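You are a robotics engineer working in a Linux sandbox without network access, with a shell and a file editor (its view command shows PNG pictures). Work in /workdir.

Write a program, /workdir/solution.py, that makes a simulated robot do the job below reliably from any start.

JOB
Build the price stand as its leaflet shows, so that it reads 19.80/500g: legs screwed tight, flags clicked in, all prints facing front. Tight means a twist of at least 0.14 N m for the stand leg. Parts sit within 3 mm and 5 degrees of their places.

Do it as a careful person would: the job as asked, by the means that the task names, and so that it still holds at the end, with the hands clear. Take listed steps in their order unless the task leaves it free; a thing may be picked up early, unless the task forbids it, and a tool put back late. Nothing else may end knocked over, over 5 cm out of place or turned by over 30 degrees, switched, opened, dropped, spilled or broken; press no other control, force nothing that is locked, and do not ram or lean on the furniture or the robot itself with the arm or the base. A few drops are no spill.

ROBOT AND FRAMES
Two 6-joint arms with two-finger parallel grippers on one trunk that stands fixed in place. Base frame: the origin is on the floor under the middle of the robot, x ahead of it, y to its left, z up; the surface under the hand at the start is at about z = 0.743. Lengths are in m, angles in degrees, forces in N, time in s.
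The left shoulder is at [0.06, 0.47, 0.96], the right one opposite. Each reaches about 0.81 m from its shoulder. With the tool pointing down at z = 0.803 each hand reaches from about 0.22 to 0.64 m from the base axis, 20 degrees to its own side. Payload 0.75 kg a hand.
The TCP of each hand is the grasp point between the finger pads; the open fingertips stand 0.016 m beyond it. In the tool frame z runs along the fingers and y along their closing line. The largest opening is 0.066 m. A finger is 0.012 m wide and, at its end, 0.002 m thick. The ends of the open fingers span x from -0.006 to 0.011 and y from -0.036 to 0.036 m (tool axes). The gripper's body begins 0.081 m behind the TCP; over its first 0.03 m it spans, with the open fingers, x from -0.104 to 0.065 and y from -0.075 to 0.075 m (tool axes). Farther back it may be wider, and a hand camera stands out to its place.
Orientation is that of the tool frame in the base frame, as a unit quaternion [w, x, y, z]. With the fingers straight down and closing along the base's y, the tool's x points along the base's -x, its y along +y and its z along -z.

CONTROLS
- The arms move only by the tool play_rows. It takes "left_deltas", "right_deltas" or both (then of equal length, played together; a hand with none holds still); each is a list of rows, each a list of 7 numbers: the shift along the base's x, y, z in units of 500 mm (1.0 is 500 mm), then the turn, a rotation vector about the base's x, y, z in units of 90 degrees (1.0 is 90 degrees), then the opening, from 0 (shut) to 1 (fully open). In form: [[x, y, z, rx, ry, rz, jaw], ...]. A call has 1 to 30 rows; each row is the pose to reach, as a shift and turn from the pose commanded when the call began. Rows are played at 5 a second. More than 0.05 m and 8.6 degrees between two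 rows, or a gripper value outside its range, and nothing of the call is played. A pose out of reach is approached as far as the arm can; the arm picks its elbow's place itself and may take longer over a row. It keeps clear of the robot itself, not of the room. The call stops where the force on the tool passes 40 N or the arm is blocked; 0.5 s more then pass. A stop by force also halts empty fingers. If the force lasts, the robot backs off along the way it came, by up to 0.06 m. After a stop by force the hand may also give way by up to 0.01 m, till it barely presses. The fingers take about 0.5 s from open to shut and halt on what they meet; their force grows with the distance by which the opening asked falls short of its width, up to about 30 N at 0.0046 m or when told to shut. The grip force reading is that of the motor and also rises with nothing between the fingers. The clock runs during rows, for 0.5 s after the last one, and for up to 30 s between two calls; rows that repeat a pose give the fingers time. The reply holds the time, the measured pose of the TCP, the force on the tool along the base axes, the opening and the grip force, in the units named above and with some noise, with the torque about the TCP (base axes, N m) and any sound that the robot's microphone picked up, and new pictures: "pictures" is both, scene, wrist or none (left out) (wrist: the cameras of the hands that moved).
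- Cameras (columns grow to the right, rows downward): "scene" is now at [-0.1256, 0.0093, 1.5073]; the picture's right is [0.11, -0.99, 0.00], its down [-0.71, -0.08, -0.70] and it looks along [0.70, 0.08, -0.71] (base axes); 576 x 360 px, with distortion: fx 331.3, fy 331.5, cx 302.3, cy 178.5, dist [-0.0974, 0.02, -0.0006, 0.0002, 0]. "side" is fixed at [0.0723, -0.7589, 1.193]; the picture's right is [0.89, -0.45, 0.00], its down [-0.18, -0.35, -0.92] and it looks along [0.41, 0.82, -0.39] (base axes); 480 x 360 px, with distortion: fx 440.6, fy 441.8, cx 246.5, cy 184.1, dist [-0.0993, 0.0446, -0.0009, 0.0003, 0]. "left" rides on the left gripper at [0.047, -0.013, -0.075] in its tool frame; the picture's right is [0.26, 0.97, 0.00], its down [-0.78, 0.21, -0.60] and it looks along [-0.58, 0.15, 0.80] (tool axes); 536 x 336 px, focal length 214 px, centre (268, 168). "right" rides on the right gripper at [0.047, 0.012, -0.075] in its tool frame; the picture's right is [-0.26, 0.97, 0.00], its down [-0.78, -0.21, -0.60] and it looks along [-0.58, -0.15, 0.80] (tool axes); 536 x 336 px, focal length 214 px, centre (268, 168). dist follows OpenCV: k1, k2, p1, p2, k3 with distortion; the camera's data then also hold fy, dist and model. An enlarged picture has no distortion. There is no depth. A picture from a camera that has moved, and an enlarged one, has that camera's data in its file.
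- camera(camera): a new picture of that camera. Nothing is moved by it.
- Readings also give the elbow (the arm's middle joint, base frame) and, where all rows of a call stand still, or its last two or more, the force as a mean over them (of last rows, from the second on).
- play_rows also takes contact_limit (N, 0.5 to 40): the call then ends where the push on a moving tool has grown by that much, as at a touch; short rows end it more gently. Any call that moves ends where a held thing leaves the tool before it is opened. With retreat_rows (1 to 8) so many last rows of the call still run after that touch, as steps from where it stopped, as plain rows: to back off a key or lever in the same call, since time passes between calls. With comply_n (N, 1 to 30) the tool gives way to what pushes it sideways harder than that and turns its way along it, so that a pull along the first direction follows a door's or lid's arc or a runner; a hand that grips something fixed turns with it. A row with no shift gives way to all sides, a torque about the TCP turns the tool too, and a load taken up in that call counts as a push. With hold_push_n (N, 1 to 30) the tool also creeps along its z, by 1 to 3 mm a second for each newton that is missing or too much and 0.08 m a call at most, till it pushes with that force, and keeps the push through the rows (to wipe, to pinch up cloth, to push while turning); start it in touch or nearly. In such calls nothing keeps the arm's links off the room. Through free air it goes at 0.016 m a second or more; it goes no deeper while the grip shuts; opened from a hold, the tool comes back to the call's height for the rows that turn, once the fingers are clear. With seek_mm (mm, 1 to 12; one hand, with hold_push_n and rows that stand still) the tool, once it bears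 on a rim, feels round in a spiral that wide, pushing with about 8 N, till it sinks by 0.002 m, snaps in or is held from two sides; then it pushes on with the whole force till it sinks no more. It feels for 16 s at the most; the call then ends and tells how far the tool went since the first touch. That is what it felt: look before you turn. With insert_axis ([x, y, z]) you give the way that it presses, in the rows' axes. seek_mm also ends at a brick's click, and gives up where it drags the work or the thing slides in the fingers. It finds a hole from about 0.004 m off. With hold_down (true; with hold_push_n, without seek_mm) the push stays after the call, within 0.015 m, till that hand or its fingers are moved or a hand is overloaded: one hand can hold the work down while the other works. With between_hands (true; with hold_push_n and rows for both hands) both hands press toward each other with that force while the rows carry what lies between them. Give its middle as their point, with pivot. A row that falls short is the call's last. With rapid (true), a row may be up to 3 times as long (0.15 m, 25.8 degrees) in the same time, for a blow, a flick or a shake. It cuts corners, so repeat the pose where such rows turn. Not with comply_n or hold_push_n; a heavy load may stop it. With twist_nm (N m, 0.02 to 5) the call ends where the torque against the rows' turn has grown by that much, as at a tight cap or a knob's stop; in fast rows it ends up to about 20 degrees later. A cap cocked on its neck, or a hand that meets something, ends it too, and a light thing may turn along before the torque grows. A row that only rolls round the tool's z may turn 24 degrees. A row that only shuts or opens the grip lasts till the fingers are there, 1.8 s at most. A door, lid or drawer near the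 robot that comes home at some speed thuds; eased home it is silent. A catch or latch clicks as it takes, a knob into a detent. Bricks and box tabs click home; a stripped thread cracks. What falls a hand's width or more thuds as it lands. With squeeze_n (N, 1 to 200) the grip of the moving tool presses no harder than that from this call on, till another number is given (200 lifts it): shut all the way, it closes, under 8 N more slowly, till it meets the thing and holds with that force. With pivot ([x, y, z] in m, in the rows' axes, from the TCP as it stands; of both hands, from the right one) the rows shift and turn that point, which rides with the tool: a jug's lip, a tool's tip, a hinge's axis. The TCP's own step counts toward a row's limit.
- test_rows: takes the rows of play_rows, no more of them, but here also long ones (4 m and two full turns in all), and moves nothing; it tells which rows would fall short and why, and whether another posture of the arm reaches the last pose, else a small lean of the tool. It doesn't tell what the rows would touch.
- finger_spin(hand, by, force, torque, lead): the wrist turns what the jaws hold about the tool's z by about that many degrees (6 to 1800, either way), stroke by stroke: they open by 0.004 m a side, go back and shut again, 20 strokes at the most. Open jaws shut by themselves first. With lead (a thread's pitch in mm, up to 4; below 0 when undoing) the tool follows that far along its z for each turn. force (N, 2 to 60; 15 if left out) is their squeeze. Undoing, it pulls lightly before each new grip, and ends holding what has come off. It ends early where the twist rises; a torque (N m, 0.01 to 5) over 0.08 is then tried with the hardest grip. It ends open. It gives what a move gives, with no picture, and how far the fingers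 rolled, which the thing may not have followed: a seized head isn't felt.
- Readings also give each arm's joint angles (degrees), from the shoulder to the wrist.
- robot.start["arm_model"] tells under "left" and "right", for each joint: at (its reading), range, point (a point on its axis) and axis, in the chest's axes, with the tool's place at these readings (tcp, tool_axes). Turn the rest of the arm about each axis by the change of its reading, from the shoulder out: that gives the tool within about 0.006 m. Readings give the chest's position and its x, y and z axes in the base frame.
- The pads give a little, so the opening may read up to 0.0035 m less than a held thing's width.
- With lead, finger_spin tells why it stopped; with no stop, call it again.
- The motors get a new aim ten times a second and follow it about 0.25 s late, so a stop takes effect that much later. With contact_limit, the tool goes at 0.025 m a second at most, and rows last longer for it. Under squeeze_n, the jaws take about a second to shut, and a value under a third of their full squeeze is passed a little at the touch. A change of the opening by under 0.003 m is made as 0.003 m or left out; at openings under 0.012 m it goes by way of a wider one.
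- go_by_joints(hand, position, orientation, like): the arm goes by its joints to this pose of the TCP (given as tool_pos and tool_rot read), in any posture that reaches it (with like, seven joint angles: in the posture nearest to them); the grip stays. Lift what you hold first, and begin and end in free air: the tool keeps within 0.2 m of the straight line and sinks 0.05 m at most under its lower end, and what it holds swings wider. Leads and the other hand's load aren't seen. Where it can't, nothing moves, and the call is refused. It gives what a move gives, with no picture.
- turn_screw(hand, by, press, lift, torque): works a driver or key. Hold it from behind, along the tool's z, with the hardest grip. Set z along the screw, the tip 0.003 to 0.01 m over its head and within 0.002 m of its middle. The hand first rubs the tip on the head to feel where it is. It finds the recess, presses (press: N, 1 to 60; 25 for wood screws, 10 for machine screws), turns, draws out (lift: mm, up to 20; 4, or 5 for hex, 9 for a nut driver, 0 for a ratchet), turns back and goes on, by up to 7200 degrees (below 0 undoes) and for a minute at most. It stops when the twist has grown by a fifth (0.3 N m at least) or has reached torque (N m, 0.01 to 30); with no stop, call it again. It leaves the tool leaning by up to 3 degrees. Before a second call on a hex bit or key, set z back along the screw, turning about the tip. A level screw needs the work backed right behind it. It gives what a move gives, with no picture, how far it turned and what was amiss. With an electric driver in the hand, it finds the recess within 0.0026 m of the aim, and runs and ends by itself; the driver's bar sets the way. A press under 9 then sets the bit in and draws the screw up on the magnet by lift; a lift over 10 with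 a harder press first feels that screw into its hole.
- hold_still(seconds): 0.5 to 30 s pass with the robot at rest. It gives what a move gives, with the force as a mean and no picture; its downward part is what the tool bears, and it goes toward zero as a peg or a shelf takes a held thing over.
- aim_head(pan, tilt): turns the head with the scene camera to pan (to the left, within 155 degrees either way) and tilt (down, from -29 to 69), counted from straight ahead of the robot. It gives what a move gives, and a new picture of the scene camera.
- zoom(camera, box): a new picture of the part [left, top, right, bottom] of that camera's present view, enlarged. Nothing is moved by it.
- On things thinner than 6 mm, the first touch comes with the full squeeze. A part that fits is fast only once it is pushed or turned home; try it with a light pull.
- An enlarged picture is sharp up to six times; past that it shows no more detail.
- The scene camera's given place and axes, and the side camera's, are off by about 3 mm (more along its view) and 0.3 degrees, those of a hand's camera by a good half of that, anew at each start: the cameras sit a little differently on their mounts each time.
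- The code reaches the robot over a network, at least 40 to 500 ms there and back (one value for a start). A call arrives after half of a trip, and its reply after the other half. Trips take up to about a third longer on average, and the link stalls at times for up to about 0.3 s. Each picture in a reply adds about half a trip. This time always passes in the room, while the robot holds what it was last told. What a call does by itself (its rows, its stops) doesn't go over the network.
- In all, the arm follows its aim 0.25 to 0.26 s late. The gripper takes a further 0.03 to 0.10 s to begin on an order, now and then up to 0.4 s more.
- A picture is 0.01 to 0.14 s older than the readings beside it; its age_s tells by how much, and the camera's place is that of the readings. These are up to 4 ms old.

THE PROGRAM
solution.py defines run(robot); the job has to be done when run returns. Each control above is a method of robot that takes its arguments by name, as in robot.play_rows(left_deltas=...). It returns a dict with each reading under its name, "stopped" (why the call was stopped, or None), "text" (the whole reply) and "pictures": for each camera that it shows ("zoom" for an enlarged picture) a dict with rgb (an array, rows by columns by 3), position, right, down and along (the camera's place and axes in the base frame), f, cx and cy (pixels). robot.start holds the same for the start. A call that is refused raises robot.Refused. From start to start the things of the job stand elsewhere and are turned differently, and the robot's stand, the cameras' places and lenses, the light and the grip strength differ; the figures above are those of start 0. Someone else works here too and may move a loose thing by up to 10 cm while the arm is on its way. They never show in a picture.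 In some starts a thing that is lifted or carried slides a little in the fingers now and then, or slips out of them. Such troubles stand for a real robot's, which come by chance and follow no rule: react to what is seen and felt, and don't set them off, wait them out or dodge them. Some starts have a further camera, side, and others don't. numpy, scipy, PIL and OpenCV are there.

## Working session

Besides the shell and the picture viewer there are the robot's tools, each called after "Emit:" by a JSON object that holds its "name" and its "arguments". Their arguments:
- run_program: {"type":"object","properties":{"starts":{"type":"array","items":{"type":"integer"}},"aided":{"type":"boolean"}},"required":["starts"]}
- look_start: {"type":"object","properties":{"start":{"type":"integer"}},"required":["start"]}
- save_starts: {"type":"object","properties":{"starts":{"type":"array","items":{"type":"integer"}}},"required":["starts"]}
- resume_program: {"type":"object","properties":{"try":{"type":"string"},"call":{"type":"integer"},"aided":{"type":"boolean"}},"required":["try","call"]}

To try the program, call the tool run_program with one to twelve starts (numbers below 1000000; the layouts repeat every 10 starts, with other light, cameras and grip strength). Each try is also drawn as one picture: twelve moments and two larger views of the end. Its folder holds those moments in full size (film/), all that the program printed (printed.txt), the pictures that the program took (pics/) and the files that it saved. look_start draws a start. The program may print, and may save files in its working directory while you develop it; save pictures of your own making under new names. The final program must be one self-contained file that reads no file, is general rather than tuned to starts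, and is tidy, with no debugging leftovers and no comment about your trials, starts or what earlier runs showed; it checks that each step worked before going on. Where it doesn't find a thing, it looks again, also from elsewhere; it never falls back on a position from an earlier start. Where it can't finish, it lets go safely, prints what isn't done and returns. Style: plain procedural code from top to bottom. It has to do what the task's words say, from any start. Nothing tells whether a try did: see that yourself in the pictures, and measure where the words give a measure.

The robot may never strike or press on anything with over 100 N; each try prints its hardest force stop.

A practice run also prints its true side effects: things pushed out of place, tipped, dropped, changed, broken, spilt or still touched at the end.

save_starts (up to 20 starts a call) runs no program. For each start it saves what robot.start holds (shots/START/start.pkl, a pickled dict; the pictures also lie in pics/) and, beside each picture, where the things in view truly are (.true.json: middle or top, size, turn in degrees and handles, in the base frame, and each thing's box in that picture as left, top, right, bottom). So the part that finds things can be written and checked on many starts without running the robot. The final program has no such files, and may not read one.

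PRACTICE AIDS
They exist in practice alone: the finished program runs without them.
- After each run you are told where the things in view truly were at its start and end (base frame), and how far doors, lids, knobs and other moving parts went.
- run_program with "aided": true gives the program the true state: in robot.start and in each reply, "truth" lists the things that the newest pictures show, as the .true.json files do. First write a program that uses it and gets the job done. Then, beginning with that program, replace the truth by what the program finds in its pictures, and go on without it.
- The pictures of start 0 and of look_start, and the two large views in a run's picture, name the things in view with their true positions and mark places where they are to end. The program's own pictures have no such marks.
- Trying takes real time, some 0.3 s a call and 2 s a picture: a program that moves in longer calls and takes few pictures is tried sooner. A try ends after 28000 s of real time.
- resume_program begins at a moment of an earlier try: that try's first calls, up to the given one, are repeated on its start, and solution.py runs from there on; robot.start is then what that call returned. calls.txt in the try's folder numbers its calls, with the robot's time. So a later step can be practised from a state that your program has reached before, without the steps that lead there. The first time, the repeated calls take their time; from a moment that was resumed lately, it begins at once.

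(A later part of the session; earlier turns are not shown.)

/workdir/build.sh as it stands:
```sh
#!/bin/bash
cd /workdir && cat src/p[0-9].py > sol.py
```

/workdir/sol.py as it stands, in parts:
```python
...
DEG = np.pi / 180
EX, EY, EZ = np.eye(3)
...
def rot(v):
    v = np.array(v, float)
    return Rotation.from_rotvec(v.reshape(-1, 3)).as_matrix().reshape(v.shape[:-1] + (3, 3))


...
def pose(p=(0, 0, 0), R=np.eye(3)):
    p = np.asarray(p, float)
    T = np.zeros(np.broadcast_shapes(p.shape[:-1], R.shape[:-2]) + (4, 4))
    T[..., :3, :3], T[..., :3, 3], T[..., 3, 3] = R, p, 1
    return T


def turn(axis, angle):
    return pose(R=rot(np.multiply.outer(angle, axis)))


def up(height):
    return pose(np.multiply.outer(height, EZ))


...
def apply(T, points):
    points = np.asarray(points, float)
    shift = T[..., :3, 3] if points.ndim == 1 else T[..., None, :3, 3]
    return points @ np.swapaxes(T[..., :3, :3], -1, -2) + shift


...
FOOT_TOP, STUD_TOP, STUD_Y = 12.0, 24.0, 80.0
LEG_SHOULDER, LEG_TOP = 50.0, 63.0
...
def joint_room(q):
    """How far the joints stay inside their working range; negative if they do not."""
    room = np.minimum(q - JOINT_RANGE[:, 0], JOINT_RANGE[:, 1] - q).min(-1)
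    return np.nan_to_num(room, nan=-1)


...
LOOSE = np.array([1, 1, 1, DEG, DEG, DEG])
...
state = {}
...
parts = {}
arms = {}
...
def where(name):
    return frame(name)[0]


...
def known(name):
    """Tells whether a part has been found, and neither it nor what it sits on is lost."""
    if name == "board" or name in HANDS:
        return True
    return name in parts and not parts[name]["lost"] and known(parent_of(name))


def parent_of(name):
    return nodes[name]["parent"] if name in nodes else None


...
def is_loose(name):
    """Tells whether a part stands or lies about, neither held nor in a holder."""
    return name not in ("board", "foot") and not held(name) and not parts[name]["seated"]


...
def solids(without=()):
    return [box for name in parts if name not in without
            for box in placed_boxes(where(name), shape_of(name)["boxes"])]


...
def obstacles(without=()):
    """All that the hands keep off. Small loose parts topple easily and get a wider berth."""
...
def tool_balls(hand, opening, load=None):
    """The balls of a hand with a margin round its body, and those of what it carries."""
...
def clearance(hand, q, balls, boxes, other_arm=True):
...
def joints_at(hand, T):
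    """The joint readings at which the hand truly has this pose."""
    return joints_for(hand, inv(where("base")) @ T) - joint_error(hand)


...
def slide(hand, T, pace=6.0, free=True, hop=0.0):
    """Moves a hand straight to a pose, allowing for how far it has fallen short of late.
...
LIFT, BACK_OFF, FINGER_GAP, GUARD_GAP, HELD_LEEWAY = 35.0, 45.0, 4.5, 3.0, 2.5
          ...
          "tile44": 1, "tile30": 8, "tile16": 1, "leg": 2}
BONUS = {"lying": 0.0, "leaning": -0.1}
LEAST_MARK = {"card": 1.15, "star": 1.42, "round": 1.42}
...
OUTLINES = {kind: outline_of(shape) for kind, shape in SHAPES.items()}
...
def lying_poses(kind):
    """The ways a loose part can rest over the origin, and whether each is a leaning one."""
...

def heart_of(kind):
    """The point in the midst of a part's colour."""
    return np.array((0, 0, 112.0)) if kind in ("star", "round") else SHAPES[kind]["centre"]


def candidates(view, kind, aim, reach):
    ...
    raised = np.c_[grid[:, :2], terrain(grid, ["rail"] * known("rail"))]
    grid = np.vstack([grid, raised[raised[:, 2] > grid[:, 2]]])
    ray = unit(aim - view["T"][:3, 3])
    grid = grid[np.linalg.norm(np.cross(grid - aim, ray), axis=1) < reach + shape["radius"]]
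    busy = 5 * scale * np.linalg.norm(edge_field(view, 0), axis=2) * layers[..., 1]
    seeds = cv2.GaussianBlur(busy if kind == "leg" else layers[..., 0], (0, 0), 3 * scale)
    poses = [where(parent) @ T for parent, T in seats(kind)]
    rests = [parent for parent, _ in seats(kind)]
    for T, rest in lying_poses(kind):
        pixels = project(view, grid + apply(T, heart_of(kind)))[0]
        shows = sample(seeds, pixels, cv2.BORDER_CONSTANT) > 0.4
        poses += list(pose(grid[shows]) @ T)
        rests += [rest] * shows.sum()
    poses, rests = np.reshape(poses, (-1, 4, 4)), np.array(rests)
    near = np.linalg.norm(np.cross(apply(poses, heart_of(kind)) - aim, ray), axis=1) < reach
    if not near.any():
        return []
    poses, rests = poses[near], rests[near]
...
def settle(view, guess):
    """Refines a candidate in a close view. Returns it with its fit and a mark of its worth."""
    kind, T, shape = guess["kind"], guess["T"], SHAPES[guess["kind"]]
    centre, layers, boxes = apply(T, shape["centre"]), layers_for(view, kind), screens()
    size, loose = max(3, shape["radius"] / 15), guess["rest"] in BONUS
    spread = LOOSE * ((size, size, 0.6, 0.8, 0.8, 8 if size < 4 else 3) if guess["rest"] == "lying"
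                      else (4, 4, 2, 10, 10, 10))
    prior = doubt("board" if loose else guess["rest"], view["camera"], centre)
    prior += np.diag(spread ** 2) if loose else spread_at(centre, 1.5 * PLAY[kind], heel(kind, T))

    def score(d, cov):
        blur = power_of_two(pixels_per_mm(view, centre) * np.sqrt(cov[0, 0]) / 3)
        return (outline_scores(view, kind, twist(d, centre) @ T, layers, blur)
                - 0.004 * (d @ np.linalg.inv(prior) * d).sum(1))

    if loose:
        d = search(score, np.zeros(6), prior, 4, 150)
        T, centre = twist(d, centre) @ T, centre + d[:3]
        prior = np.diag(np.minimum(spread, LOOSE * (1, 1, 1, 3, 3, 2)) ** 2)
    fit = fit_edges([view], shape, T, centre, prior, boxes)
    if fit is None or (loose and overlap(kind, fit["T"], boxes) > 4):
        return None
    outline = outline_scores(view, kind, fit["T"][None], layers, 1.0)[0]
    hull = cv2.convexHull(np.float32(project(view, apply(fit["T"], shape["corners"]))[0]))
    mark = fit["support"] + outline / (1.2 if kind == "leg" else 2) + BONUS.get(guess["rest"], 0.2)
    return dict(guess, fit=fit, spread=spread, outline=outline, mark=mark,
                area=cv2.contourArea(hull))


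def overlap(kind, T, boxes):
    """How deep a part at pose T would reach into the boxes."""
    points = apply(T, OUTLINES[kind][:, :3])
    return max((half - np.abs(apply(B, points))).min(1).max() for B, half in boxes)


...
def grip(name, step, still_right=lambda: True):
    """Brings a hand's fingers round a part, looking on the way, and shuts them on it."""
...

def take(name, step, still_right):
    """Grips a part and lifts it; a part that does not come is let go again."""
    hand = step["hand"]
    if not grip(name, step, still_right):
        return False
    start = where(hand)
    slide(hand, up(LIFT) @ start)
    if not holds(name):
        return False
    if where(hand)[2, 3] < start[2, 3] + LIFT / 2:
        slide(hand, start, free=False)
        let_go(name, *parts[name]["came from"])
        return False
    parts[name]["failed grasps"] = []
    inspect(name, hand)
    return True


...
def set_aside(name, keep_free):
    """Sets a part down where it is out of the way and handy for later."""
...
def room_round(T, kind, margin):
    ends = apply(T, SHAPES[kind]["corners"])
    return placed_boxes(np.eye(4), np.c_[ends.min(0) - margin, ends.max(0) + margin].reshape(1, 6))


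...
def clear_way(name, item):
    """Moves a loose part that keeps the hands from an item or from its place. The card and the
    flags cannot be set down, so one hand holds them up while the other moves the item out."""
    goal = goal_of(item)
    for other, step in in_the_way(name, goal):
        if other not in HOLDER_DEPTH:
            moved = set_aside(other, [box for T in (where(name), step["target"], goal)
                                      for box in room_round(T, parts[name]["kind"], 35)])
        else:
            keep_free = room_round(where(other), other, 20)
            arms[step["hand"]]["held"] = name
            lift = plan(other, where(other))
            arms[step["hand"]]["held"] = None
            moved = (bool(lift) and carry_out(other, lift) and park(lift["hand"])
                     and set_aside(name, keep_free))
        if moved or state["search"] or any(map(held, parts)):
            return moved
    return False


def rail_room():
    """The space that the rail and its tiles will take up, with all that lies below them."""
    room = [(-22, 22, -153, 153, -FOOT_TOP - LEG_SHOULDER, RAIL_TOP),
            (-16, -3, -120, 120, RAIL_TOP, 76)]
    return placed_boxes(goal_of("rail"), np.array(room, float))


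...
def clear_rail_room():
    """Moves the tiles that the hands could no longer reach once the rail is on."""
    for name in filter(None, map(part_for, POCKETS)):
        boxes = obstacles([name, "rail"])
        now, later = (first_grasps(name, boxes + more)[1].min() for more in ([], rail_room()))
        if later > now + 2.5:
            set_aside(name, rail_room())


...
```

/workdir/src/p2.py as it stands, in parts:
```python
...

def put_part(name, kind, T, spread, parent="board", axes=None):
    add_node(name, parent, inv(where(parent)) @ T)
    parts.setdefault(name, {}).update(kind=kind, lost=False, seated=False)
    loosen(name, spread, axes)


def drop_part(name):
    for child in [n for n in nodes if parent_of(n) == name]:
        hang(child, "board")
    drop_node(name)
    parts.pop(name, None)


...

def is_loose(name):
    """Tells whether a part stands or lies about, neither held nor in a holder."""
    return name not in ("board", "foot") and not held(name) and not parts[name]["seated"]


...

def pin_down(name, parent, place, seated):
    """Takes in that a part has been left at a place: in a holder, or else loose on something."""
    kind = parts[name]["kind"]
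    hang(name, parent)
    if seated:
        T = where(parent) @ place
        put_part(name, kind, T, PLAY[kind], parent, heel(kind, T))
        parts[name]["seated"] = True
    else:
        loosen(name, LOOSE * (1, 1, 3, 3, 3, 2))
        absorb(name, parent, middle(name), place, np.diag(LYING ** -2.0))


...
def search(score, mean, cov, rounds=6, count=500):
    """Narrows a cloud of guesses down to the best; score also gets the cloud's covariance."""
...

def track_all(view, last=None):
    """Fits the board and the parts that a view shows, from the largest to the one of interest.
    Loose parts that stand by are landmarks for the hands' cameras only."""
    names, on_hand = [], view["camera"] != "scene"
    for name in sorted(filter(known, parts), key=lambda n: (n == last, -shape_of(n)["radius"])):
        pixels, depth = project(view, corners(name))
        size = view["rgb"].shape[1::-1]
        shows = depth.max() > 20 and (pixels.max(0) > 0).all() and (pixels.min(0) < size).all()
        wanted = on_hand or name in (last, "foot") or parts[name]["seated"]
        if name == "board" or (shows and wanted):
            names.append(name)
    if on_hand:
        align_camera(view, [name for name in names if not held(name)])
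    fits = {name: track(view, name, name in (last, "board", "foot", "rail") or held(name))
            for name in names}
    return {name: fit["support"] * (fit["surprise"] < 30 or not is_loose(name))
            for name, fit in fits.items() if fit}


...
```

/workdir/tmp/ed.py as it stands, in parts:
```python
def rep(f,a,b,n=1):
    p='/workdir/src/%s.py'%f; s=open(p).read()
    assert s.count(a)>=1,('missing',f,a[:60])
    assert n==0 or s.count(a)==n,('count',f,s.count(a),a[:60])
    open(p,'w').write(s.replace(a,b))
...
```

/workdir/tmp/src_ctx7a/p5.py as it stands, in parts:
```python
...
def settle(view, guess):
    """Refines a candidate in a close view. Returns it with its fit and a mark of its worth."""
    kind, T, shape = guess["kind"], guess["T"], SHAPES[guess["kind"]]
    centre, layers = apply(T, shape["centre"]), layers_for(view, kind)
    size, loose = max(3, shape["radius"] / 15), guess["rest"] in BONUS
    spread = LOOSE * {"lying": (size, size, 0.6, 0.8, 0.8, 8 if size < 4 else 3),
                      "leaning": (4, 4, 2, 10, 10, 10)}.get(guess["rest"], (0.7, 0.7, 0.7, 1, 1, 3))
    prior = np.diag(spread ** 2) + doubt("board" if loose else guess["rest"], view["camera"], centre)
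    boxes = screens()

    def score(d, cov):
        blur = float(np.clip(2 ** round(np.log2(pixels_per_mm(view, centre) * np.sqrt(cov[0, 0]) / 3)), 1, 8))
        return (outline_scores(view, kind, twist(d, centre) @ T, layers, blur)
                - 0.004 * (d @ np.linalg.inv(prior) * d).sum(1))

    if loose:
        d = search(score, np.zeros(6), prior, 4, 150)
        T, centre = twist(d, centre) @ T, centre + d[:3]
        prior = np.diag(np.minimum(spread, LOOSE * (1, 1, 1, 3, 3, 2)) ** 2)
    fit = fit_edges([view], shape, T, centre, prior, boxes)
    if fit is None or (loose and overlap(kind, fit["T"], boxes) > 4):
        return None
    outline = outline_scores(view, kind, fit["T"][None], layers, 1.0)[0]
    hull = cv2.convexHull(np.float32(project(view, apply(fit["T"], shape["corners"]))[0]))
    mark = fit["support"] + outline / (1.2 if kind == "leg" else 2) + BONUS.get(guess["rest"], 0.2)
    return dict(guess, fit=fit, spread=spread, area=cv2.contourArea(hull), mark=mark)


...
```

```bash
cd /workdir; sed -n 1,215p src/p1.py
```

```text
"""Builds the price stand of the leaflet so that it reads 19.80/500g.

Lengths are in mm. Poses are 4 x 4 matrices in the frame of the work board: its origin is the
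middle of the board's top, x points away from the robot, y to the left and z up.
"""
import cv2
import numpy as np
from scipy.optimize import linear_sum_assignment
from scipy.spatial.transform import Rotation

DEG = np.pi / 180
EX, EY, EZ = np.eye(3)
HANDS = ("left", "right")
OTHER = {"left": "right", "right": "left"}
SIDE = {"left": 1, "right": -1}
rng = np.random.default_rng(0)


# ---------------------------------------------------------------------------- poses

def unit(v):
    return v / np.maximum(np.linalg.norm(v, axis=-1, keepdims=True), 1e-12)


def rot(v):
    v = np.array(v, float)
    return Rotation.from_rotvec(v.reshape(-1, 3)).as_matrix().reshape(v.shape[:-1] + (3, 3))


def rotvec(R):
    return Rotation.from_matrix(R.reshape(-1, 3, 3)).as_rotvec().reshape(R.shape[:-2] + (3,))


def pose(p=(0, 0, 0), R=np.eye(3)):
    p = np.asarray(p, float)
    T = np.zeros(np.broadcast_shapes(p.shape[:-1], R.shape[:-2]) + (4, 4))
    T[..., :3, :3], T[..., :3, 3], T[..., 3, 3] = R, p, 1
    return T


def turn(axis, angle):
    return pose(R=rot(np.multiply.outer(angle, axis)))


def up(height):
    return pose(np.multiply.outer(height, EZ))


def inv(T):
    R = np.swapaxes(T[..., :3, :3], -1, -2)
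    return pose(-(R @ T[..., :3, 3:])[..., 0], R)


def apply(T, points):
    points = np.asarray(points, float)
    shift = T[..., :3, 3] if points.ndim == 1 else T[..., None, :3, 3]
    return points @ np.swapaxes(T[..., :3, :3], -1, -2) + shift


def twist(d, centre=np.zeros(3)):
    """The motion that turns by d[3:] about the centre and shifts by d[:3]."""
    d = np.asarray(d, float)
    return pose(centre + d[..., :3], rot(d[..., 3:])) @ pose(-centre)


def between(A, B, centre):
    """The shift of the centre and the turn that take pose A to pose B."""
    M = B @ inv(A)
    return np.concatenate([apply(M, centre) - centre, rotvec(M[..., :3, :3])], -1)


def adjoint(T):
    R = T[:3, :3]
    return np.block([[R, np.cross(T[:3, 3], R.T).T], [np.zeros((3, 3)), R]])


def angle(R):
    return np.arccos(np.clip((np.trace(R[..., :3, :3], axis1=-2, axis2=-1) - 1) / 2, -1, 1))


# ---------------------------------------------------------------------------- shapes
# An edge sample is a row of point, tangent and the normals of the two faces that meet there.
# A box is (x0, x1, y0, y1, z0, z1). A lathe is (x, y, [(radius, z), ...]) from the bottom up.

def line(a, b, n1, n2):
    a, b = np.array(a, float), np.array(b, float)
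    length = np.linalg.norm(b - a)
    count = max(1, round(length - 1.5))
    part = (0.75 + (np.arange(count) + 0.5) / count * (length - 1.5)) / length
    return np.c_[a + part[:, None] * (b - a), np.tile(np.r_[unit(b - a), n1, n2], (count, 1))]


def arc(centre, radius, start, end, n1, n2):
    """Each normal is given by its outward and its upward part."""
    count = max(2, int(radius * (end - start)))
    a = start + (np.arange(count) + 0.5) / count * (end - start)
    out = np.c_[np.cos(a), np.sin(a), 0 * a]
    return np.c_[centre + radius * out, np.cross(EZ, out),
                 n1[0] * out + n1[1] * EZ, n2[0] * out + n2[1] * EZ]


def rim(x0, x1, y0, y1, z, radius=0, face=1, hole=False):
    r, top = radius, face * EZ
    edges = [line((x, y0 + r, z), (x, y1 - r, z), top, top if hole else s * EX)
             for x, s in ((x0, -1), (x1, 1))]
    edges += [line((x0 + r, y, z), (x1 - r, y, z), top, top if hole else s * EY)
              for y, s in ((y0, -1), (y1, 1))]
    corners = ((x1 - r, y1 - r), (x0 + r, y1 - r), (x0 + r, y0 + r), (x1 - r, y0 + r))
    if radius > 2:
        edges += [arc(c + (z,), r, k * np.pi / 2, (k + 1) * np.pi / 2, (0, face), (1, 0))
                  for k, c in enumerate(corners)]
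    return np.vstack(edges)


def block(x0, x1, y0, y1, z0, z1, radius=0):
    edges = [rim(x0, x1, y0, y1, z1, radius), rim(x0, x1, y0, y1, z0, radius, -1)]
    if radius == 0:
        edges += [line((x, y, z0), (x, y, z1), s * EX, t * EY)
                  for x, s in ((x0, -1), (x1, 1)) for y, t in ((y0, -1), (y1, 1))]
    return np.vstack(edges)


def plate(outline, half):
    """The edges of both faces of an upright plate with this outline in y and z."""
    edges = []
    for a, b in zip(outline, np.roll(outline, -1, 0)):
        out = unit(np.array([0, b[1] - a[1], a[0] - b[0]]))
        edges += [line((s * half, *a), (s * half, *b), s * EX, out) for s in (-1, 1)]
    return np.vstack(edges)


def make_shape(edges, boxes, lathes=(), colour=None):
    """Boxes hold the whole part, for collisions; cores lie inside it and hide its own edges."""
    edges, boxes = list(edges), [np.array(b, float) for b in boxes]
    cores = [b + np.tile([0.8, -0.8], 3) for b in boxes]
    for x, y, profile in lathes:
        profile = np.array(profile, float)
        steps = np.diff(np.r_[[(0, profile[0, 1])], profile, [(0, profile[-1, 1])]], axis=0)
        normals = unit(steps[:, ::-1] * (1, -1))
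        for (r, z), n1, n2 in zip(profile, normals, normals[1:]):
            bend = n1[0] * n2[1] - n1[1] * n2[0]
            if bend < 0:
                n1 = n2 = (1, 0)
            if abs(bend) > 0.3:
                edges.append(arc((x, y, z), r, 0, 2 * np.pi, n1, n2))
        for (r0, z0), (r1, z1) in zip(profile, profile[1:]):
            if z1 > z0:
                r, c = max(r0, r1), 0.7 * min(r0, r1)
                boxes.append(np.array([x - r, x + r, y - r, y + r, z0, z1]))
                cores.append(np.array([x - c, x + c, y - c, y + c, z0, z1 - 0.5]))
    boxes = np.array(boxes)
    low, high = boxes[:, ::2].min(0), boxes[:, 1::2].max(0)
    corners = np.array([(x, y, z) for x in (low[0], high[0]) for y in (low[1], high[1])
                        for z in (low[2], high[2])])
    return dict(edges=np.vstack(edges), boxes=boxes, cores=np.array(cores), lathes=lathes,
                colour=colour, corners=corners, centre=(low + high) / 2,
                radius=float(np.linalg.norm(high - low) / 2))


def limbs(lathes, eye):
    """The outlines of turned parts as they are seen from the eye."""
    edges = [np.zeros((0, 12))]
    for x, y, profile in lathes:
        bearing, distance = np.arctan2(eye[1] - y, eye[0] - x), np.hypot(eye[0] - x, eye[1] - y)
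        for (r0, z0), (r1, z1) in zip(profile, profile[1:]):
            if r0 == r1 and distance > 2 * r0:
                for a in bearing + np.array([-1, 1]) * np.arccos(r0 / distance):
                    out = np.array([np.cos(a), np.sin(a), 0])
                    foot = (x, y, 0) + r0 * out
                    edges.append(line(foot + z0 * EZ, foot + z1 * EZ, unit(eye - foot), out))
    return np.vstack(edges)


MAT_TOP, TABLE_TOP = -8.0, -11.0
FOOT_TOP, STUD_TOP, STUD_Y = 12.0, 24.0, 80.0
LEG_SHOULDER, LEG_TOP = 50.0, 63.0
RAIL_TOP, POCKET_DEPTH, SLOT_DEPTH, PIN_LENGTH = 34.0, 14.2, 14.2, 12.0
POCKET_X, SLOT_X, HOLE_Y = -9.0, 11.0, 136.0
POCKETS = {"yuan": (102, 30), "one": (68, 30), "nine": (34, 30), "point": (7, 16),
           "eight": (-20, 30), "zero": (-54, 30), "weight": (-95, 44)}
RACK_SLOTS = [(x, y) for x in range(-116, 117, 58) for y in (-225, 225)]


def board_shape():
    fixtures = [((-135, 136, y - 29, y + 29, 0, 11.8), 2) for y in (-225.4, 225.4)]
    fixtures += [((-140, -110, y - 15, y + 15, 0, 16), 4) for y in (-60, 60)]
    fixtures += [((129.5, 150.5, -105, 105, 0, 17.8), 3)]
    edges = [rim(-160, 160, -260, 260, 0, 12), rim(-170, 230, -290, 290, MAT_TOP, 16)]
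    edges += [block(*box, radius) for box, radius in fixtures]
    edges += [rim(x - 6, x + 6, y - 16, y + 16, 11.8, hole=True) for x, y in RACK_SLOTS]
    slabs = [(-160, 160, -260, 260, -40, 0), (-170, 230, -290, 290, -40, MAT_TOP)]
    return make_shape(edges, slabs + [box for box, _ in fixtures])


def foot_shape():
    stud = [(4, FOOT_TOP), (4, STUD_TOP - 1), (3, STUD_TOP)]
    return make_shape([block(-42.5, 42.5, -110, 110, 0, 11.4, 15)],
                      [(-42.5, 42.5, -100, 100, 0, FOOT_TOP), (-33, 33, -110, 110, 0, FOOT_TOP)],
                      [(0, y, stud) for y in (-STUD_Y, STUD_Y)], "dark")


def leg_shape():
    profile = [(14, 0), (14, 16), (9, 20), (9, LEG_SHOULDER), (5, LEG_SHOULDER),
               (5, LEG_TOP - 2), (3.5, LEG_TOP)]
    return make_shape([], [], [(0, 0, profile)], "steel")


def rail_shape():
    box = (-19, 19, -150, 150, 0, RAIL_TOP)
    edges = [block(*box, 2), rim(SLOT_X - 3.1, SLOT_X + 3.1, -95.7, 95.7, RAIL_TOP, hole=True)]
    edges += [rim(POCKET_X - 5.7, POCKET_X + 5.7, y - w / 2 - 0.4, y + w / 2 + 0.4, RAIL_TOP,
                  hole=True) for y, w in POCKETS.values()]
    edges += [arc((0, y, RAIL_TOP), 4.76, 0, 2 * np.pi, (0, 1), (0, 1)) for y in (-HOLE_Y, HOLE_Y)]
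    return make_shape(edges, [box], colour="dark")
```

```bash
cd /workdir; grep -n "^def " src/p2.py | tr '\n' ' '; echo; awk '/^def is_loose/,/^def zzz/' src/p2.py | head -5; python3 - <<'E'
import re
s=open('src/p2.py').read()
for n in ('is_loose','put_part','pin_down','drop_part','heel','solids','screens','known','loosen','track','track_all'):
    m=re.search(r'^def %s\(.*?(?=^\S)(?!def %s)'%(n,n),s+'\nX',re.S|re.M)
    i=s.find('def %s('%n); j=s.find('\n\n\n',i)
    print(s[i:j]); print()
i=s.find('PLAY'); print(s[i-300:i+700])
E
cat tmp/full.py | head -40; cat tmp/logic.py | head -120
```

```text
25:def add_node(name, parent, T): 31:def drop_node(name): 37:def frame(name): 52:def where(name): 56:def shape_of(name): 60:def middle(name): 64:def corners(name): 68:def heel(kind, T): 73:def spread_at(centre, spread, axes): 79:def loosen(name, spread, axes=None): 86:def put_part(name, kind, T, spread, parent="board", axes=None): 92:def drop_part(name): 99:def known(name): 106:def parent_of(name): 110:def held(name): 114:def is_loose(name): 119:def hang(name, parent): 128:def relative(name, other, centre): 133:def doubt(name, other, centre): 138:def absorb(name, other, centre, seen, info, pull=np.zeros(6)): 154:def pin_down(name, parent, place, seated): 167:def note_joints(hand, q): 183:def read_pose(reply, hand): 188:def note(reply): 203:def camera_pose(picture): 208:def begin(robot): 232:def note_fixed_camera(name, picture): 240:def placed_boxes(T, boxes): 246:def solids(without=()): 251:def screens(name=None): 256:def true_links(hand, q): 261:def joint_error(hand): 265:def robot_balls(hands=HANDS): 271:def hidden(points, eye, boxes, balls=None, grow=0.0): 301:def project(view, points): 308:def pixels_per_mm(view, point): 312:def in_frame(view, pixels, border=4): 317:def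 lens_pixels(camera, points): 327:def snap(camera, box): 332:def make_view(camera, picture): 341:def box_round(camera, points, most=6.0, border=6): 351:def sample(image, pixels, border=cv2.BORDER_REPLICATE): 359:def edge_field(view, blur): 377:def edge_agreement(view, pixels, tangents, blur): 383:def seen_edges(view, shape, T, boxes, most=320, balls=True): 405:def edge_lines(view, edges, centre): 418:def nearest_edges(view, pixels, normals, spread): 435:def search(score, mean, cov, rounds=6, count=500): 447:def power_of_two(blur): 451:def pixel_spread(J, cov): 455:def fit_edges(views, shape, T, centre, prior, boxes, balls=True, finest=0.08): 521:def ways_to_shift(name, camera): 542:def track(view, name, may_shift=True): 568:def align_camera(view, names): 581:def track_all(view, last=None): 600:def finger_shape(opening): 609:def calibrate_mount(hand): 
def is_loose(name):
    """Tells whether a part stands or lies about, neither held nor in a holder."""
    return name not in ("board", "foot") and not held(name) and not parts[name]["seated"]


def is_loose(name):
    """Tells whether a part stands or lies about, neither held nor in a holder."""
    return name not in ("board", "foot") and not held(name) and not parts[name]["seated"]

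def put_part(name, kind, T, spread, parent="board", axes=None):
    add_node(name, parent, inv(where(parent)) @ T)
    parts.setdefault(name, {}).update(kind=kind, lost=False, seated=False)
    loosen(name, spread, axes)

def pin_down(name, parent, place, seated):
    """Takes in that a part has been left at a place: in a holder, or else loose on something."""
    kind = parts[name]["kind"]
    hang(name, parent)
    if seated:
        T = where(parent) @ place
        put_part(name, kind, T, PLAY[kind], parent, heel(kind, T))
        parts[name]["seated"] = True
    else:
        loosen(name, LOOSE * (1, 1, 3, 3, 3, 2))
        absorb(name, parent, middle(name), place, np.diag(LYING ** -2.0))

def drop_part(name):
    for child in [n for n in nodes if parent_of(n) == name]:
        hang(child, "board")
    drop_node(name)
    parts.pop(name, None)

def heel(kind, T):
    """The axes of a part at its lower end, about which it rocks when it stands."""
    return T @ up(SHAPES[kind]["corners"][0, 2])

def solids(without=()):
    return [box for name in parts if name not in without
            for box in placed_boxes(where(name), shape_of(name)["boxes"])]

def screens(name=None):
    """The solids that may hide a part from a camera."""
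    return solids([other for other in parts if other == name or not known(other)])

def known(name):
    """Tells whether a part has been found, and neither it nor what it sits on is lost."""
    if name == "board" or name in HANDS:
        return True
    return name in parts and not parts[name]["lost"] and known(parent_of(name))

def loosen(name, spread, axes=None):
    """Adds doubt about a node, along and about the given axes, or else those of the board."""
    axes = pose(middle(name)) if axes is None else axes
    M, at = adjoint(inv(where(name)) @ axes), nodes[name]["at"]
    state["cov"][at, at] += (M * np.square(spread)) @ M.T

def track(view, name, may_shift=True):
    """Fits a part to a view, more freely if it seems to have shifted. None if it hardly shows."""
    camera, shape, boxes = view["camera"], printed_shape(name), screens(name)
    view["T"], T, centre = where(camera), where(name), middle(name)
    prior = doubt(name, camera, centre)
    fit = fit_edges([view], shape, T, centre, prior, boxes)
    if fit is None:
        return None
    if may_shift and (fit["support"] < (0.6 if name == "board" else 0.73) or fit["surprise"] > 20):
        least = 0.86 if name.startswith("tile") and is_loose(name) else 0.7
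        for node, spread, axes in ways_to_shift(name, camera):
            wider = prior + spread_at(centre, spread, axes)
            again = fit_edges([view], shape, T, centre, wider, boxes)
            if again and again["support"] > least and again["surprise"] < 20 and (
                    again["support"] > fit["support"] + 0.15 or fit["surprise"] > 20):
                loosen(node, spread, axes)
                fit = again
                break
    if fit["support"] > 0.55 and fit["surprise"] < 30:
        if fit["support"] > 0.7:
            read_tile(view, name, fit["T"])
        absorb(name, camera, centre, inv(view["T"]) @ fit["T"], fit["info"], fit["pull"])
        view["T"] = where(camera)
    return fit

def track_all(view, last=None):
    """Fits the board and the parts that a view shows, from the largest to the one of interest.
    Loose parts that stand by are landmarks for the hands' cameras only."""
    names, on_hand = [], view["camera"] != "scene"
    for name in sorted(filter(known, parts), key=lambda n: (n == last, -shape_of(n)["radius"])):
        pixels, depth = project(view, corners(name))
        size = view["rgb"].shape[1::-1]
        shows = depth.max() > 20 and (pixels.max(0) > 0).all() and (pixels.min(0) < size).all()
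        wanted = on_hand or name in (last, "foot") or parts[name]["seated"]
        if name == "board" or (shows and wanted):
            names.append(name)
    if on_hand:
        align_camera(view, [name for name in names if not held(name)])
    fits = {name: track(view, name, name in (last, "board", "foot", "rail") or held(name))
            for name in names}
    return {name: fit["support"] * (fit["surprise"] < 30 or not is_loose(name))
            for name, fit in fits.items() if fit}

DEG
READING_NOISE = np.array([0.5, 0.5, 0.5, 0.12 * DEG, 0.12 * DEG, 0.12 * DEG])
LOOSE = np.array([1, 1, 1, DEG, DEG, DEG])
SLIDING = LOOSE * (1, 1, 0, 0, 0, 1)
LYING = LOOSE * (99, 99, 0.3, 0.5, 0.5, 99)
# How far each kind of part can shift and rock about its lower end where it sits in a holder.
PLAY = {"leg": LOOSE * (0.2, 0.2, 2, 1.2, 1.2, 1),
        "rail": LOOSE * (0.4, 0.4, 0.15, 0.04, 0.04, 0.25),
        "card": LOOSE * (0.3, 0.4, 0.2, 0.1, 2.5, 0.1),
        **dict.fromkeys(("star", "round"), LOOSE * (0.2, 0.2, 1.2, 1.6, 1.6, 6)),
        **dict.fromkeys(("tile16", "tile30", "tile44"), LOOSE * (0.3, 0.3, 0.2, 0.3, 0.3, 0.6))}
state = {}
nodes = {}
parts = {}
arms = {}


def add_node(name, parent, T):
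    drop_node(name)
    first = min(set(range(0, 6 * NODE_LIMIT, 6)) - {n["at"].start for n in nodes.values()})
    nodes[name] = dict(parent=parent, T=T, at=slice(first, first + 6))


def drop_node(name):
    if name in nodes:
        at = nodes.pop(name)["at"]
        state["
import sys; sys.path.insert(0,'/workdir')
from dev import *
import traceback
def run(robot):
    hooks(); rec=Rec(robot); orig=sol.begin
    def begin(r): orig(r); state['progress']=progress
    sol.begin=begin
    ready=sol.get_ready
    def get_ready(r):
        ok=ready(r); progress('ready',ok); return ok
    sol.get_ready=get_ready
    try: sol.run(rec)
    except Exception: log(traceback.format_exc()); print(traceback.format_exc()[-600:]); checkpoint('crash')
    dump_parts()
"""kinematic dry run: perfect robot, no vision"""
from dev import *
import os, traceback
os.makedirs('/workdir/tmp/w',exist_ok=True)
class Bot:
    n=0; Refused=ValueError
    def hold_still(s,**k): return {}
def setup(s):
    st,no,pa,ar=pickle.load(open('/workdir/data/found%d.pkl'%s,'rb'))
    for a,b in ((state,st),(nodes,no),(parts,pa),(arms,ar)): a.clear(); a.update(b)
    state.update(daring=False,robot=Bot(),snaps=0,knocks=0,search=False,reply=dict(clock=0),progress=lambda i,d:(log('PROGRESS',i,d),OUT.append('%s%s'%(i.replace(' ','')[:5],'' if d or i=='straight' else '!!'))))
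    for h in HANDS:
        T=pose((270,430*SIDE[h],1090))@turn(EY,180*DEG); sol.note_joints(h,joints_for(h,T)); arms[h].update(held=None,opening=66,jaw=66,command=None,aim=None,trim=np.zeros(6)); nodes[h]['T']=np.eye(4)
OUT=[]; EXPECT=[0]; PLACE={}
def send(commands,**o):
    state['robot'].n+=1; state['reply']['clock']+=1+0.2*len(list(commands.values())[0])
    for h,c in commands.items():
        q=joints_for(h,c[-1]); assert joint_room(q)>-5*DEG,q/DEG
        sol.note_joints(h,q)
        if not arms[h]['held'] or arms[h]['jaw']>0: arms[h]['opening']=arms[h]['jaw']
    if 'twist_nm' in o:
        for n in parts:
            if parent_of(n)=='foot' and n.startswith('leg') and np.linalg.norm(middle(n)-where(list(commands)[0])[:3,3])<60: nodes[n]['T'][2,3]=12.5
        return 'torque'
    if len(commands)==2: state['snaps']+=1
def set_jaw(h,o,**k):
    arms[h]['jaw']=float(np.clip(o,0,66)); arms[h]['opening']=arms[h]['jaw'] or EXPECT[0]-1
sol.note=lambda r:r; sol.send=send; sol.set_jaw=set_jaw; sol.command_for=lambda h,q,*a,**k: links(h,q)[6]
sol.look=lambda *a,**k:{}; sol.all_in_place=lambda: True; sol.tighten=lambda h,a:0.2 if EXPECT[0]==18 else 0.3
def survey(*a,**k):
    for h in HANDS: sol.park(h)
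    state['search']=False
sol.survey=survey
_grip,_screw,_put,_let=sol.grip,sol.wind,sol.put,sol.let_go
def grip(n,step,*a): EXPECT[0]=step['width']; OUT.append(step['hand'][0]); return _grip(n,step,*a)
def screw(*a): EXPECT[0]=a[2]['width']; r=_screw(*a); OUT.append('w%.1f'%r); return r
def put(n,parent,place,depth): PLACE[n]=place; return _put(n,parent,place,depth)
def let_go(n,*a):
    _let(n,*a)
    if n in PLACE: nodes[n]['T']=PLACE.pop(n).copy()
    elif n in('star','round'): nodes[n]['T']=PLACES[n][1]@up(-1.6)
sol.grip,sol.wind,sol.put,sol.let_go=grip,screw,put,let_go
_click,_str=sol.click_flags,sol.straighten_card
LEAN=[0]
def click():
    r=_click(); LEAN[0]=3.3; return r
def straighten():
    n=state['robot'].n; _str()
    if state['robot'].n>n+3: LEAN[0]=0; OUT.append('S')
def look(cam,pts,most=6,last=None):
    if last=='card' and parent_of('card')=='rail': nodes['card']['T']=PLACES['card'][1]@turn(EY,LEAN[0]*DEG)
    return {last:1}
sol.look=look
sol.click_flags,sol.straighten_card=click,straighten
_gd=sol.guard_rail
def guard(h):
    n=state['robot'].n; _gd(h); OUT.append('G%d/%.0f'%(state['robot'].n-n,np.degrees(np.arccos(-where(h)[2,2]))))
sol.guard_rail=guard
hook_moves(); trace('lose','plan','grip','put','screw','click_flags','set_aside','clear_way','fit')
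_tr=sol.travel
def travel(*a):
    r=_tr(*a)
    if not r: log('  TRAVEL FAILED',*map(fmt,a)); OUT.append('T?')
    return r
sol.travel=travel; hook_progress(lambda i,d: state['progress'](i,d))
if __name__=='__main__':
    for s in [int(a) for a in sys.argv[1:]] or range(30,40):
        os.makedirs('/workdir/tmp/w/%d'%s,exist_ok=True); os.chdir('/workdir/tmp/w/%d'%s); open('log.txt','w'); setup(s); OUT.clear(); t=time.time()
        try: OUT.append(str(sol.build()))
        except Exception: print(traceback.format_exc()[-700:])
        print(s,' '.join(OUT),'%.0fs'%(time.time()-t),flush=True)
```

```bash
cd /workdir; sed -n '183,238p;521,541p' src/p2.py; cat tmp/x9.py | head -50; grep -n "^def \|^class " dev.py | tr '\n' ' '; cat tmp/ed.py
```

```text
def read_pose(reply, hand):
    R = Rotation.from_quat(np.roll(reply[hand + "_tool_rot"], -1)).as_matrix()
    return pose(1000 * np.array(reply[hand + "_tool_pos"]), R)


def note(reply):
    """Takes in the readings of a reply; tool pose and joint angles together are the finest."""
    state["reply"] = reply
    state["snaps"] += reply.get("text", "").count("snap")
    for hand in HANDS:
        q = np.radians(np.delete(reply[hand + "_joint angles"], 2))
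        frames, T = links(hand, q), read_pose(reply, hand)
        weights = 0.0006 / np.repeat([0.12, 0.0007], 3)
        J = weights[:, None] * adjoint(pose(-T[:3, 3])) @ jacobian(hand, frames)
        miss = weights * between(frames[6], T, T[:3, 3])
        note_joints(hand, q + np.linalg.solve(J.T @ J + np.eye(6), J.T @ miss))
        arms[hand]["opening"] = 1000 * reply[hand + "_gripper_width"]
    return reply


def camera_pose(picture):
    R = Rotation.from_matrix(np.c_[picture["right"], picture["down"], picture["along"]])
    return pose(1000 * np.array(picture["position"]), R.as_matrix())


def begin(robot):
    """Sets the filter up from the first readings, with the board's place still open."""
    for table in (state, nodes, parts, arms):
        table.clear()
    state.update(robot=robot, cov=np.zeros((6 * NODE_LIMIT,) * 2), lens={}, snaps=0, knocks=0,
                 daring=False)
    parts["board"] = dict(kind="board", lost=False, seated=False)
    add_node("base", "board", np.eye(4))
    for hand in HANDS:
        arms[hand] = dict(jaw=FULL_OPENING, held=None, command=None, aim=None, trim=np.zeros(6))
    note(robot.start)
    for hand in HANDS:
        picture, camera = robot.start["pictures"][hand], hand + " camera"
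        state["lens"][camera] = picture
        add_node(hand + " joints", "base", np.zeros(6))
        nodes[hand + " joints"]["arm"] = hand
        at = nodes[hand + " joints"]["at"]
        state["cov"][at, at] = np.diag(np.radians([0.8, 0.5, 0.5, 2, 2, 2.5]) ** 2)
        add_node(hand, hand + " joints", np.eye(4))
        loosen(hand, READING_NOISE, where(hand))
        add_node(camera, hand, inv(read_pose(robot.start, hand)) @ camera_pose(picture))
        loosen(camera, LOOSE * np.repeat([2.5, 0.25], 3), where(camera))


def note_fixed_camera(name, picture):
    state["lens"][name] = picture
    add_node(name, "base", camera_pose(picture))
    loosen(name, LOOSE * np.array([3.5, 3.5, 6, 0.35, 0.35, 0.35]), where(name))


# ---------------------------------------------------------------------------- solids
def ways_to_shift(name, camera):
    """How a part may have moved unseen: as the node that gave way, its spread and its axes.
    A hand's camera cannot tell that the board or the stand has moved, or how high a part sits."""
    kind, centre, from_afar = parts[name]["kind"], pose(middle(name)), camera == "scene"
    if held(name):
        grip = where(parent_of(name)) @ pose(FINGERTIP - 4 * EZ)
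        return [(name, LOOSE * spread, grip)
                for spread in ((2, 0.3, 2, 1.5, 3, 1.5), (5, 0.3, 5, 2, 12, 2))]
    if name == "board":
        return [("base", SLIDING * (2, 2, 0, 0, 0, 0.7), centre)] * from_afar
    if name == "foot":
        return [(name, 3 * SLIDING, centre)] * from_afar
    if parts[name]["seated"]:
        rocked, axes = PLAY[kind] * (0, 0, 0, 1.5, 1.5, 1.5), heel(kind, where(name))
        with_foot = [("foot", 3 * SLIDING, centre)] * from_afar
        first = with_foot if name == "rail" else [(name, rocked, axes)]
        return first + [(name, rocked + (0.3, 0.3, 4, 0, 0, 0), axes)] * from_afar
    tipped = [(name, LOOSE * (2, 2, 2, 5, 5, 5), centre)] * (name != "rail")
    return [(name, LOOSE * (3, 3, 0.3, 0.3, 0.3, 3), centre)] + tipped


import sys; sys.path.insert(0,'/workdir')
from dev import *
import traceback
def run(robot):
    hooks(); restore(robot,'045_start223/ck_point.pkl')
    fg=sol.first_grasps; todo=[]
    def first_grasps(name,boxes):
        if held(name) or name not in todo: return fg(name,boxes)
        table=GRASPS[parts[name]['kind']]; out=[]
        for roll in (18,-18):
            L=twist(np.r_[0,0,0,0,0,roll*DEG],FINGERTIP-4*EZ)
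            c,t,_=sol.grasp_costs(dict(table,T=table['T']@L),where(name),boxes)
            out.append((c,t,t@inv(L)))
        return (table,)+min(out,key=lambda o:o[0].min())
    sol.first_grasps=first_grasps
    so=sol.shut_on
    def shut_on(name,*a):
        r=so(name,*a); log('SHUT',r,arms[a[0]]['opening'],fmt(nodes[name]['T']) if name in nodes else '')
        if r: todo.clear()
        return r
    sol.shut_on=shut_on
    try:
        for item in ('eight','zero'):
            todo.append(part_for(item)); sol.fit(item)
    except Exception: log(traceback.format_exc()); print(traceback.format_exc()[-600:])
11:def truth_things(s): 19:def truth_board(s): 21:def truth_parts(s): 33:def save(im,f='/workdir/tmp/a.png'): cv2.imwrite(f,np.ascontiguousarray(im[...,::-1])) 34:def overlay(view,sc=2,names=None): 43:def grid(ims,cols): 47:def six(T): return np.r_[T[:3,3],rotvec(T[:3,:3])/DEG] 48:def sd(name,other='board',centre=None): return np.sqrt(np.diag(doubt(name,other,middle(name) if centre is None else centre)))/LOOSE 49:class Fake: 52:def setup_truth(s,start=None,robot=None,spread=1.0): 56:class Rec: 69:def hook_views(out='ov'): 80:def log(*a): 82:def fmt(x): 89:def trace(*names): 98:def hook_moves(): 106:def dump_parts(): 109:def progress(item,done): 111:def hook_progress(report): 119:def hook_screw(): 128:def hooks(): 137:def checkpoint(tag): 140:def restore(robot,f): 144:def start_no(): 147:def load_look(run,n): 153:def picture_of(run,n,v): def rep(f,a,b,n=1):
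    p='/workdir/src/%s.py'%f; s=open(p).read()
    assert s.count(a)>=1,('missing',f,a[:60])
    assert n==0 or s.count(a)==n,('count',f,s.count(a),a[:60])
    open(p,'w').write(s.replace(a,b))
def func(f,name,new):
    import re
    p='/workdir/src/%s.py'%f; s=open(p).read()
    m=re.search(r'^def %s\(.*?(?=^\S|\Z)'%name,s[:],re.S|re.M) 
    i=s.index('def %s('%name); j=i+1
    m=re.search(r'\n\n\n(?=\S)',s[i:]); j=i+m.start() if m else len(s.rstrip('\n'))
    if not new.strip(): open(p,'w').write(s[:i]+s[j+3:]); return
    open(p,'w').write(s[:i]+new.strip('\n')+s[j:])
```

Emit:
{"name": "save_starts", "arguments": {"starts": [254]}}

```text
shots/254: start.pkl, pics/000_scene.true.json, pics/000_right.true.json, pics/000_left.true.json, pics/000_side.true.json
```

```bash
cd /workdir; rm -rf tmp/src_ctx14a; cp -r src tmp/src_ctx14a; cd tmp; cat > e1.py <<'E'
from ed import *
rep('p5','BONUS = {"lying": 0.0, "leaning": -0.1}','BONUS = {"lying": 0.0, "leaning": -0.1, "perched": 0.0}')
rep('p5','''def heart_of(kind):''','''def perches():
    """The poses of a rail that lies on top of one leg's peg or of both, instead of over them."""
    rise, yaws = LEG_TOP - LEG_SHOULDER, turn(EZ, np.array([-6, -3, 0, 3, 6]) * DEG)
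    ways = [pose((0, y, 0)) @ yaws @ turn(EX, -rise / (2 * y)) @ pose((0, -y, 0))
            for y in (-STUD_Y, STUD_Y)]
    ways += [pose((x, y, rise)) @ yaws for x in range(-12, 13, 6) for y in range(-30, 31, 10)]
    return where("foot") @ up(FOOT_TOP + LEG_SHOULDER) @ np.vstack(ways)


def heart_of(kind):''')
rep('p5','''    for T, rest in lying_poses(kind):
        pixels =''','''    if kind == "rail" and known("foot"):
        poses += list(perches())
        rests += ["perched"] * (len(poses) - len(rests))
    for T, rest in lying_poses(kind):
        pixels =''')
rep('p5','''    spread = LOOSE * ((size, size, 0.6, 0.8, 0.8, 8 if size < 4 else 3) if guess["rest"] == "lying"
                      else (4, 4, 2, 10, 10, 10))''','''    spread = LOOSE * {"lying": (size, size, 0.6, 0.8, 0.8, 8 if size < 4 else 3),
                      "perched": (4, 4, 1, 1, 1, 2)}.get(guess["rest"], (4, 4, 2, 10, 10, 10))''')
rep('p6','''def take(name, step, still_right):
    """Grips a part and lifts it; a part that does not come is let go again."""
    hand = step["hand"]
    if not grip(name, step, still_right):
        return False
    start = where(hand)
    slide(hand, up(LIFT) @ start)
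''','''def way_out(name):
    """The least shift after which a gripped part can rise without lifting what juts out over it."""
    hand, points = parent_of(name), apply(where(name), OUTLINES[parts[name]["kind"]][:, :3])
    boxes, balls = obstacles([name]), tool_balls(hand, arms[hand]["opening"])
    shifts = [length * way + EZ for length in range(8, 49, 8)
              for way in rot(np.outer(np.arange(0, 360, 30) * DEG, EZ)) @ EX]
    for shift in [np.zeros(3)] + shifts:
        way = np.vstack([np.linspace(0, shift, 4), np.linspace(shift, shift + LIFT * EZ, 6)[1:]])
        depths = np.array([(half - np.abs(apply(B, points + way[:, None]))).min(2).max(1)
                           for B, half in solids([name])])
        if (depths <= np.maximum(depths[:, :1] + 1, -3.5)).all():
            q = joints_at(hand, pose(way) @ where(hand))
            if not shift.any():
                break
            if joint_room(q).min() > -3 * DEG:
                room = clearance(hand, q, balls, boxes, False)
                if room.min() > min(room[0] - 0.5, 0.3):
                    return shift
    return np.zeros(3)


def take(name, step, still_right):
    """Grips a part and lifts it; a part that does not come is let go again."""
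    hand, loose = step["hand"], is_loose(name)
    if not grip(name, step, still_right):
        return False
    start, shift = where(hand), way_out(name) * loose
    if shift.any():
        slide(hand, pose(shift) @ start, 3)
    slide(hand, pose(shift + LIFT * EZ) @ start)
''')
rep('p7','''            moved = set_aside(other, [box for T in (where(name), step["target"], goal)
                                      for box in room_round(T, parts[name]["kind"], 35)])''','''            keep_free = [box for T in (where(name), step["target"], goal)
                         for box in room_round(T, parts[name]["kind"], 35)]
            moved = set_aside(other, keep_free + rail_room() * (not state["daring"]))''')
rep('p7','''    """Moves the tiles that the hands could no longer reach once the rail is on."""''','''    """Moves the tiles that would be under the rail, or hard to reach, once it is on."""''')
rep('p7','''        if later > now + 2.5:
''','''        if later > now + 2.5 or overlap(parts[name]["kind"], where(name), rail_room()) > 0:
''')
E
python3 e1.py; cd ..; ./build.sh; awk 'length>100' sol.py; sed -n '56,160p' dev.py
```

```text
class Rec:
    """records all calls"""
    def __init__(s,robot): s.robot=robot; s.start=robot.start; s.Refused=robot.Refused; s.log=[]; s.n=0
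    def __getattr__(s,name):
        def call(**kw):
            s.n+=1
            r=getattr(s.robot,name)(**kw)
            for l in r.get('text','').split('\n'):
                if l and not re.match(r'(left_|right_|clock|chest|head pan|(left|right) joints allow)',l) and name not in('zoom','camera','aim_head'): log('   TEXT',s.n,l[:200])
            return r
        return call
    def dump(s): pickle.dump((s.start,s.log),open('log.pkl','wb'))
VIEWS=[]; SNAP=[True]
def hook_views(out='ov'):
    import os; os.makedirs(out,exist_ok=True); orig=sol.track_all
    def track_all(view,last=None):
        n=state['robot'].n
        if SNAP[0]: pickle.dump((state['cov'].astype(np.float32),nodes,parts,arms,{k:view[k] for k in('f','cx','cy','camera')},last),open('%s/%04d.pkl'%(out,n),'wb'))
        f=orig(view,last)
        names=[k for k in parts if known(k) and k in f and k!='board']
        cv2.imwrite('%s/%04d_%s.jpg'%(out,n,view['camera'].split()[0]),overlay(view,1.5,names or ['board'])[...,::-1],[cv2.IMWRITE_JPEG_QUALITY,88])
        log('  look',n,view['camera'].split()[0],' '.join('%s%s %.2f'%('*'*(k==last),k.replace(' ','_'),x) for k,x in f.items()))
        return f
    sol.track_all=track_all
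def log(*a):
    with open('log.txt','a') as f: print(*a,file=f)
def fmt(x):
    if isinstance(x,np.ndarray) and x.shape==(4,4): return str(six(x).round(1))
    if isinstance(x,dict): return '{%s}'%' '.join('%s=%s'%(k,fmt(v)) for k,v in x.items() if k in('hand','tool','width','cost','final','target','kind','rest','mark'))
    if isinstance(x,(list,tuple)): return '[%s]'%' '.join(map(fmt,x[:4]))
    if isinstance(x,np.ndarray): return str(x.round(2)) if x.size<8 else '..'
    return '%.2f'%x if isinstance(x,float) else str(x)
DEPTH=[0]
def trace(*names):
    for fn in names:
        def wrap(*a,_f=getattr(sol,fn),_n=fn,**k):
            t=time.process_time(); log('#'*(DEPTH[0]+1),state['robot'].n,'t=%.0f'%state['reply']['clock'],_n,*[fmt(x) for x in a if not(isinstance(x,dict) and 'rgb' in x)]); DEPTH[0]+=1
            try: r=_f(*a,**k)
            finally: DEPTH[0]-=1
            if _n not in('lose','adopt'): log('#'*(DEPTH[0]+1),state['robot'].n,_n,'->',fmt(r),'cpu %.0f'%(time.process_time()-t))
            return r
        setattr(sol,fn,wrap)
def hook_moves():
    sol.print=lambda *a: log('>>',state['robot'].n,*map(fmt,a))
    orig=sol.follow
    def follow(hand,postures,*a,**k):
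        r=orig(hand,postures,*a,**k); T=links(hand,postures[-1])[6]; A=links(hand,arms[hand]['q'])[6]; n=arms[hand]['held']; r0=r; r='' if r else 'STOPPED'
        log('  move',state['robot'].n,hand,len(postures),'miss',between(T,A,T[:3,3])[:3].round(1),'open %.1f'%arms[hand]['opening'],(fmt(where(n))+' inhand '+fmt(nodes[n]['T'])) if n in parts else '','trim',arms[hand]['trim'][:3].round(1),r)
        return r0
    sol.follow=follow
def dump_parts():
    for n in parts:
        if n!='board': log('   part',n,nodes[n]['parent'],fmt(nodes[n]['T']),'LOST'*parts[n]['lost'],list(TILES)[ROWS[parts[n]['kind']][parts[n]['prints'][ROWS[parts[n]['kind']]].max(1).argmax()]] if n.startswith('tile') else '')
def progress(item,done):
    log('PROGRESS',item,done,state['reply']['clock']); dump_parts(); checkpoint(item)
def hook_progress(report):
    def after(fn,tag):
        def wrap(*a,_f=getattr(sol,fn)):
            r=_f(*a); t=tag(*a)
            if t: report(t,r)
            return r
        setattr(sol,fn,wrap)
    after('fit',lambda i:'' if i.endswith('leg') else i); after('fit_leg',lambda i:i); after('click_flags',lambda:'click'); after('look_over_stand',lambda:'straight')
def hook_screw():
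    _t,_s=sol.tighten,sol.stroke
    def tighten(*a):
        r=_t(*a); log('>> twist %.2f'%r); return r
    def stroke(h,tools,**k):
        r=_s(h,tools,**k)
        if k: log('>> stroke',state['robot'].n,len(tools),r,'open %.1f'%arms[h]['opening'],[round(nodes[n]['T'][2,3]-12,1) for n in parts if parent_of(n)=='foot' and n!='rail'])
        return r
    sol.tighten,sol.stroke=tighten,stroke
def hooks():
    hook_screw()
    hook_views(); hook_moves(); trace('survey','lose','adopt','plan','grip','put','let_go','wind','put_back','guard_rail','straighten_card','card_lean','click_flags','set_aside','clear_way','fit')
    orig=sol.travel
    def travel(*a,**k):
        r=orig(*a,**k)
        if not r: log('  TRAVEL FAILED',*map(fmt,a))
        return r
    sol.travel=travel; hook_progress(progress)
def checkpoint(tag):
    st={k:v for k,v in state.items() if k not in('robot','progress')}; n=state['robot'].n
    pickle.dump((st,nodes,parts,arms,n),open('ck_%s.pkl'%tag.replace(' ',''),'wb')); log('CHECKPOINT',tag,n)
def restore(robot,f):
    st,no,pa,ar,n=pickle.load(open('/workdir/runs/'+f,'rb')); rec=Rec(robot); rec.n=n
    for a,b in ((state,st),(nodes,no),(parts,pa),(arms,ar)): a.clear(); a.update(b)
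    state.setdefault('daring',False); state['robot']=rec; state['progress']=progress; return rec
def start_no():
    import os; return int(os.getcwd().split('start')[-1].split('_')[0])

def load_look(run,n):
    """state before look n of a run, and its view"""
    cov,no,pa,ar,v,last=pickle.load(open('/workdir/runs/%s/ov/%04d.pkl'%(run,n),'rb'))
    st=pickle.load(open('/workdir/runs/%s/ck_ready.pkl'%run,'rb'))[0]
    for a,b in ((state,st),(nodes,no),(parts,pa),(arms,ar)): a.clear(); a.update(b)
    state['cov']=cov.astype(float); state.setdefault('daring',False); return picture_of(run,n,v),last
def picture_of(run,n,v):
    best=None
    for f in glob.glob('/workdir/runs/%s/pics/*_zoom.json'%run):
        k=int(f.split('/')[-1].split('_')[0])
        if n<=k<n+150:
            j=json.load(open(f))
            if abs(j['f']-v['f'])+abs(j['cx']-v['cx'])+abs(j['cy']-v['cy'])<0.3 and (best is None or k<best[0]): best=(k,f)
    return make_view(v['camera'],dict(v,rgb=cv2.imread(best[1][:-4]+'png')[...,::-1].copy()))
```

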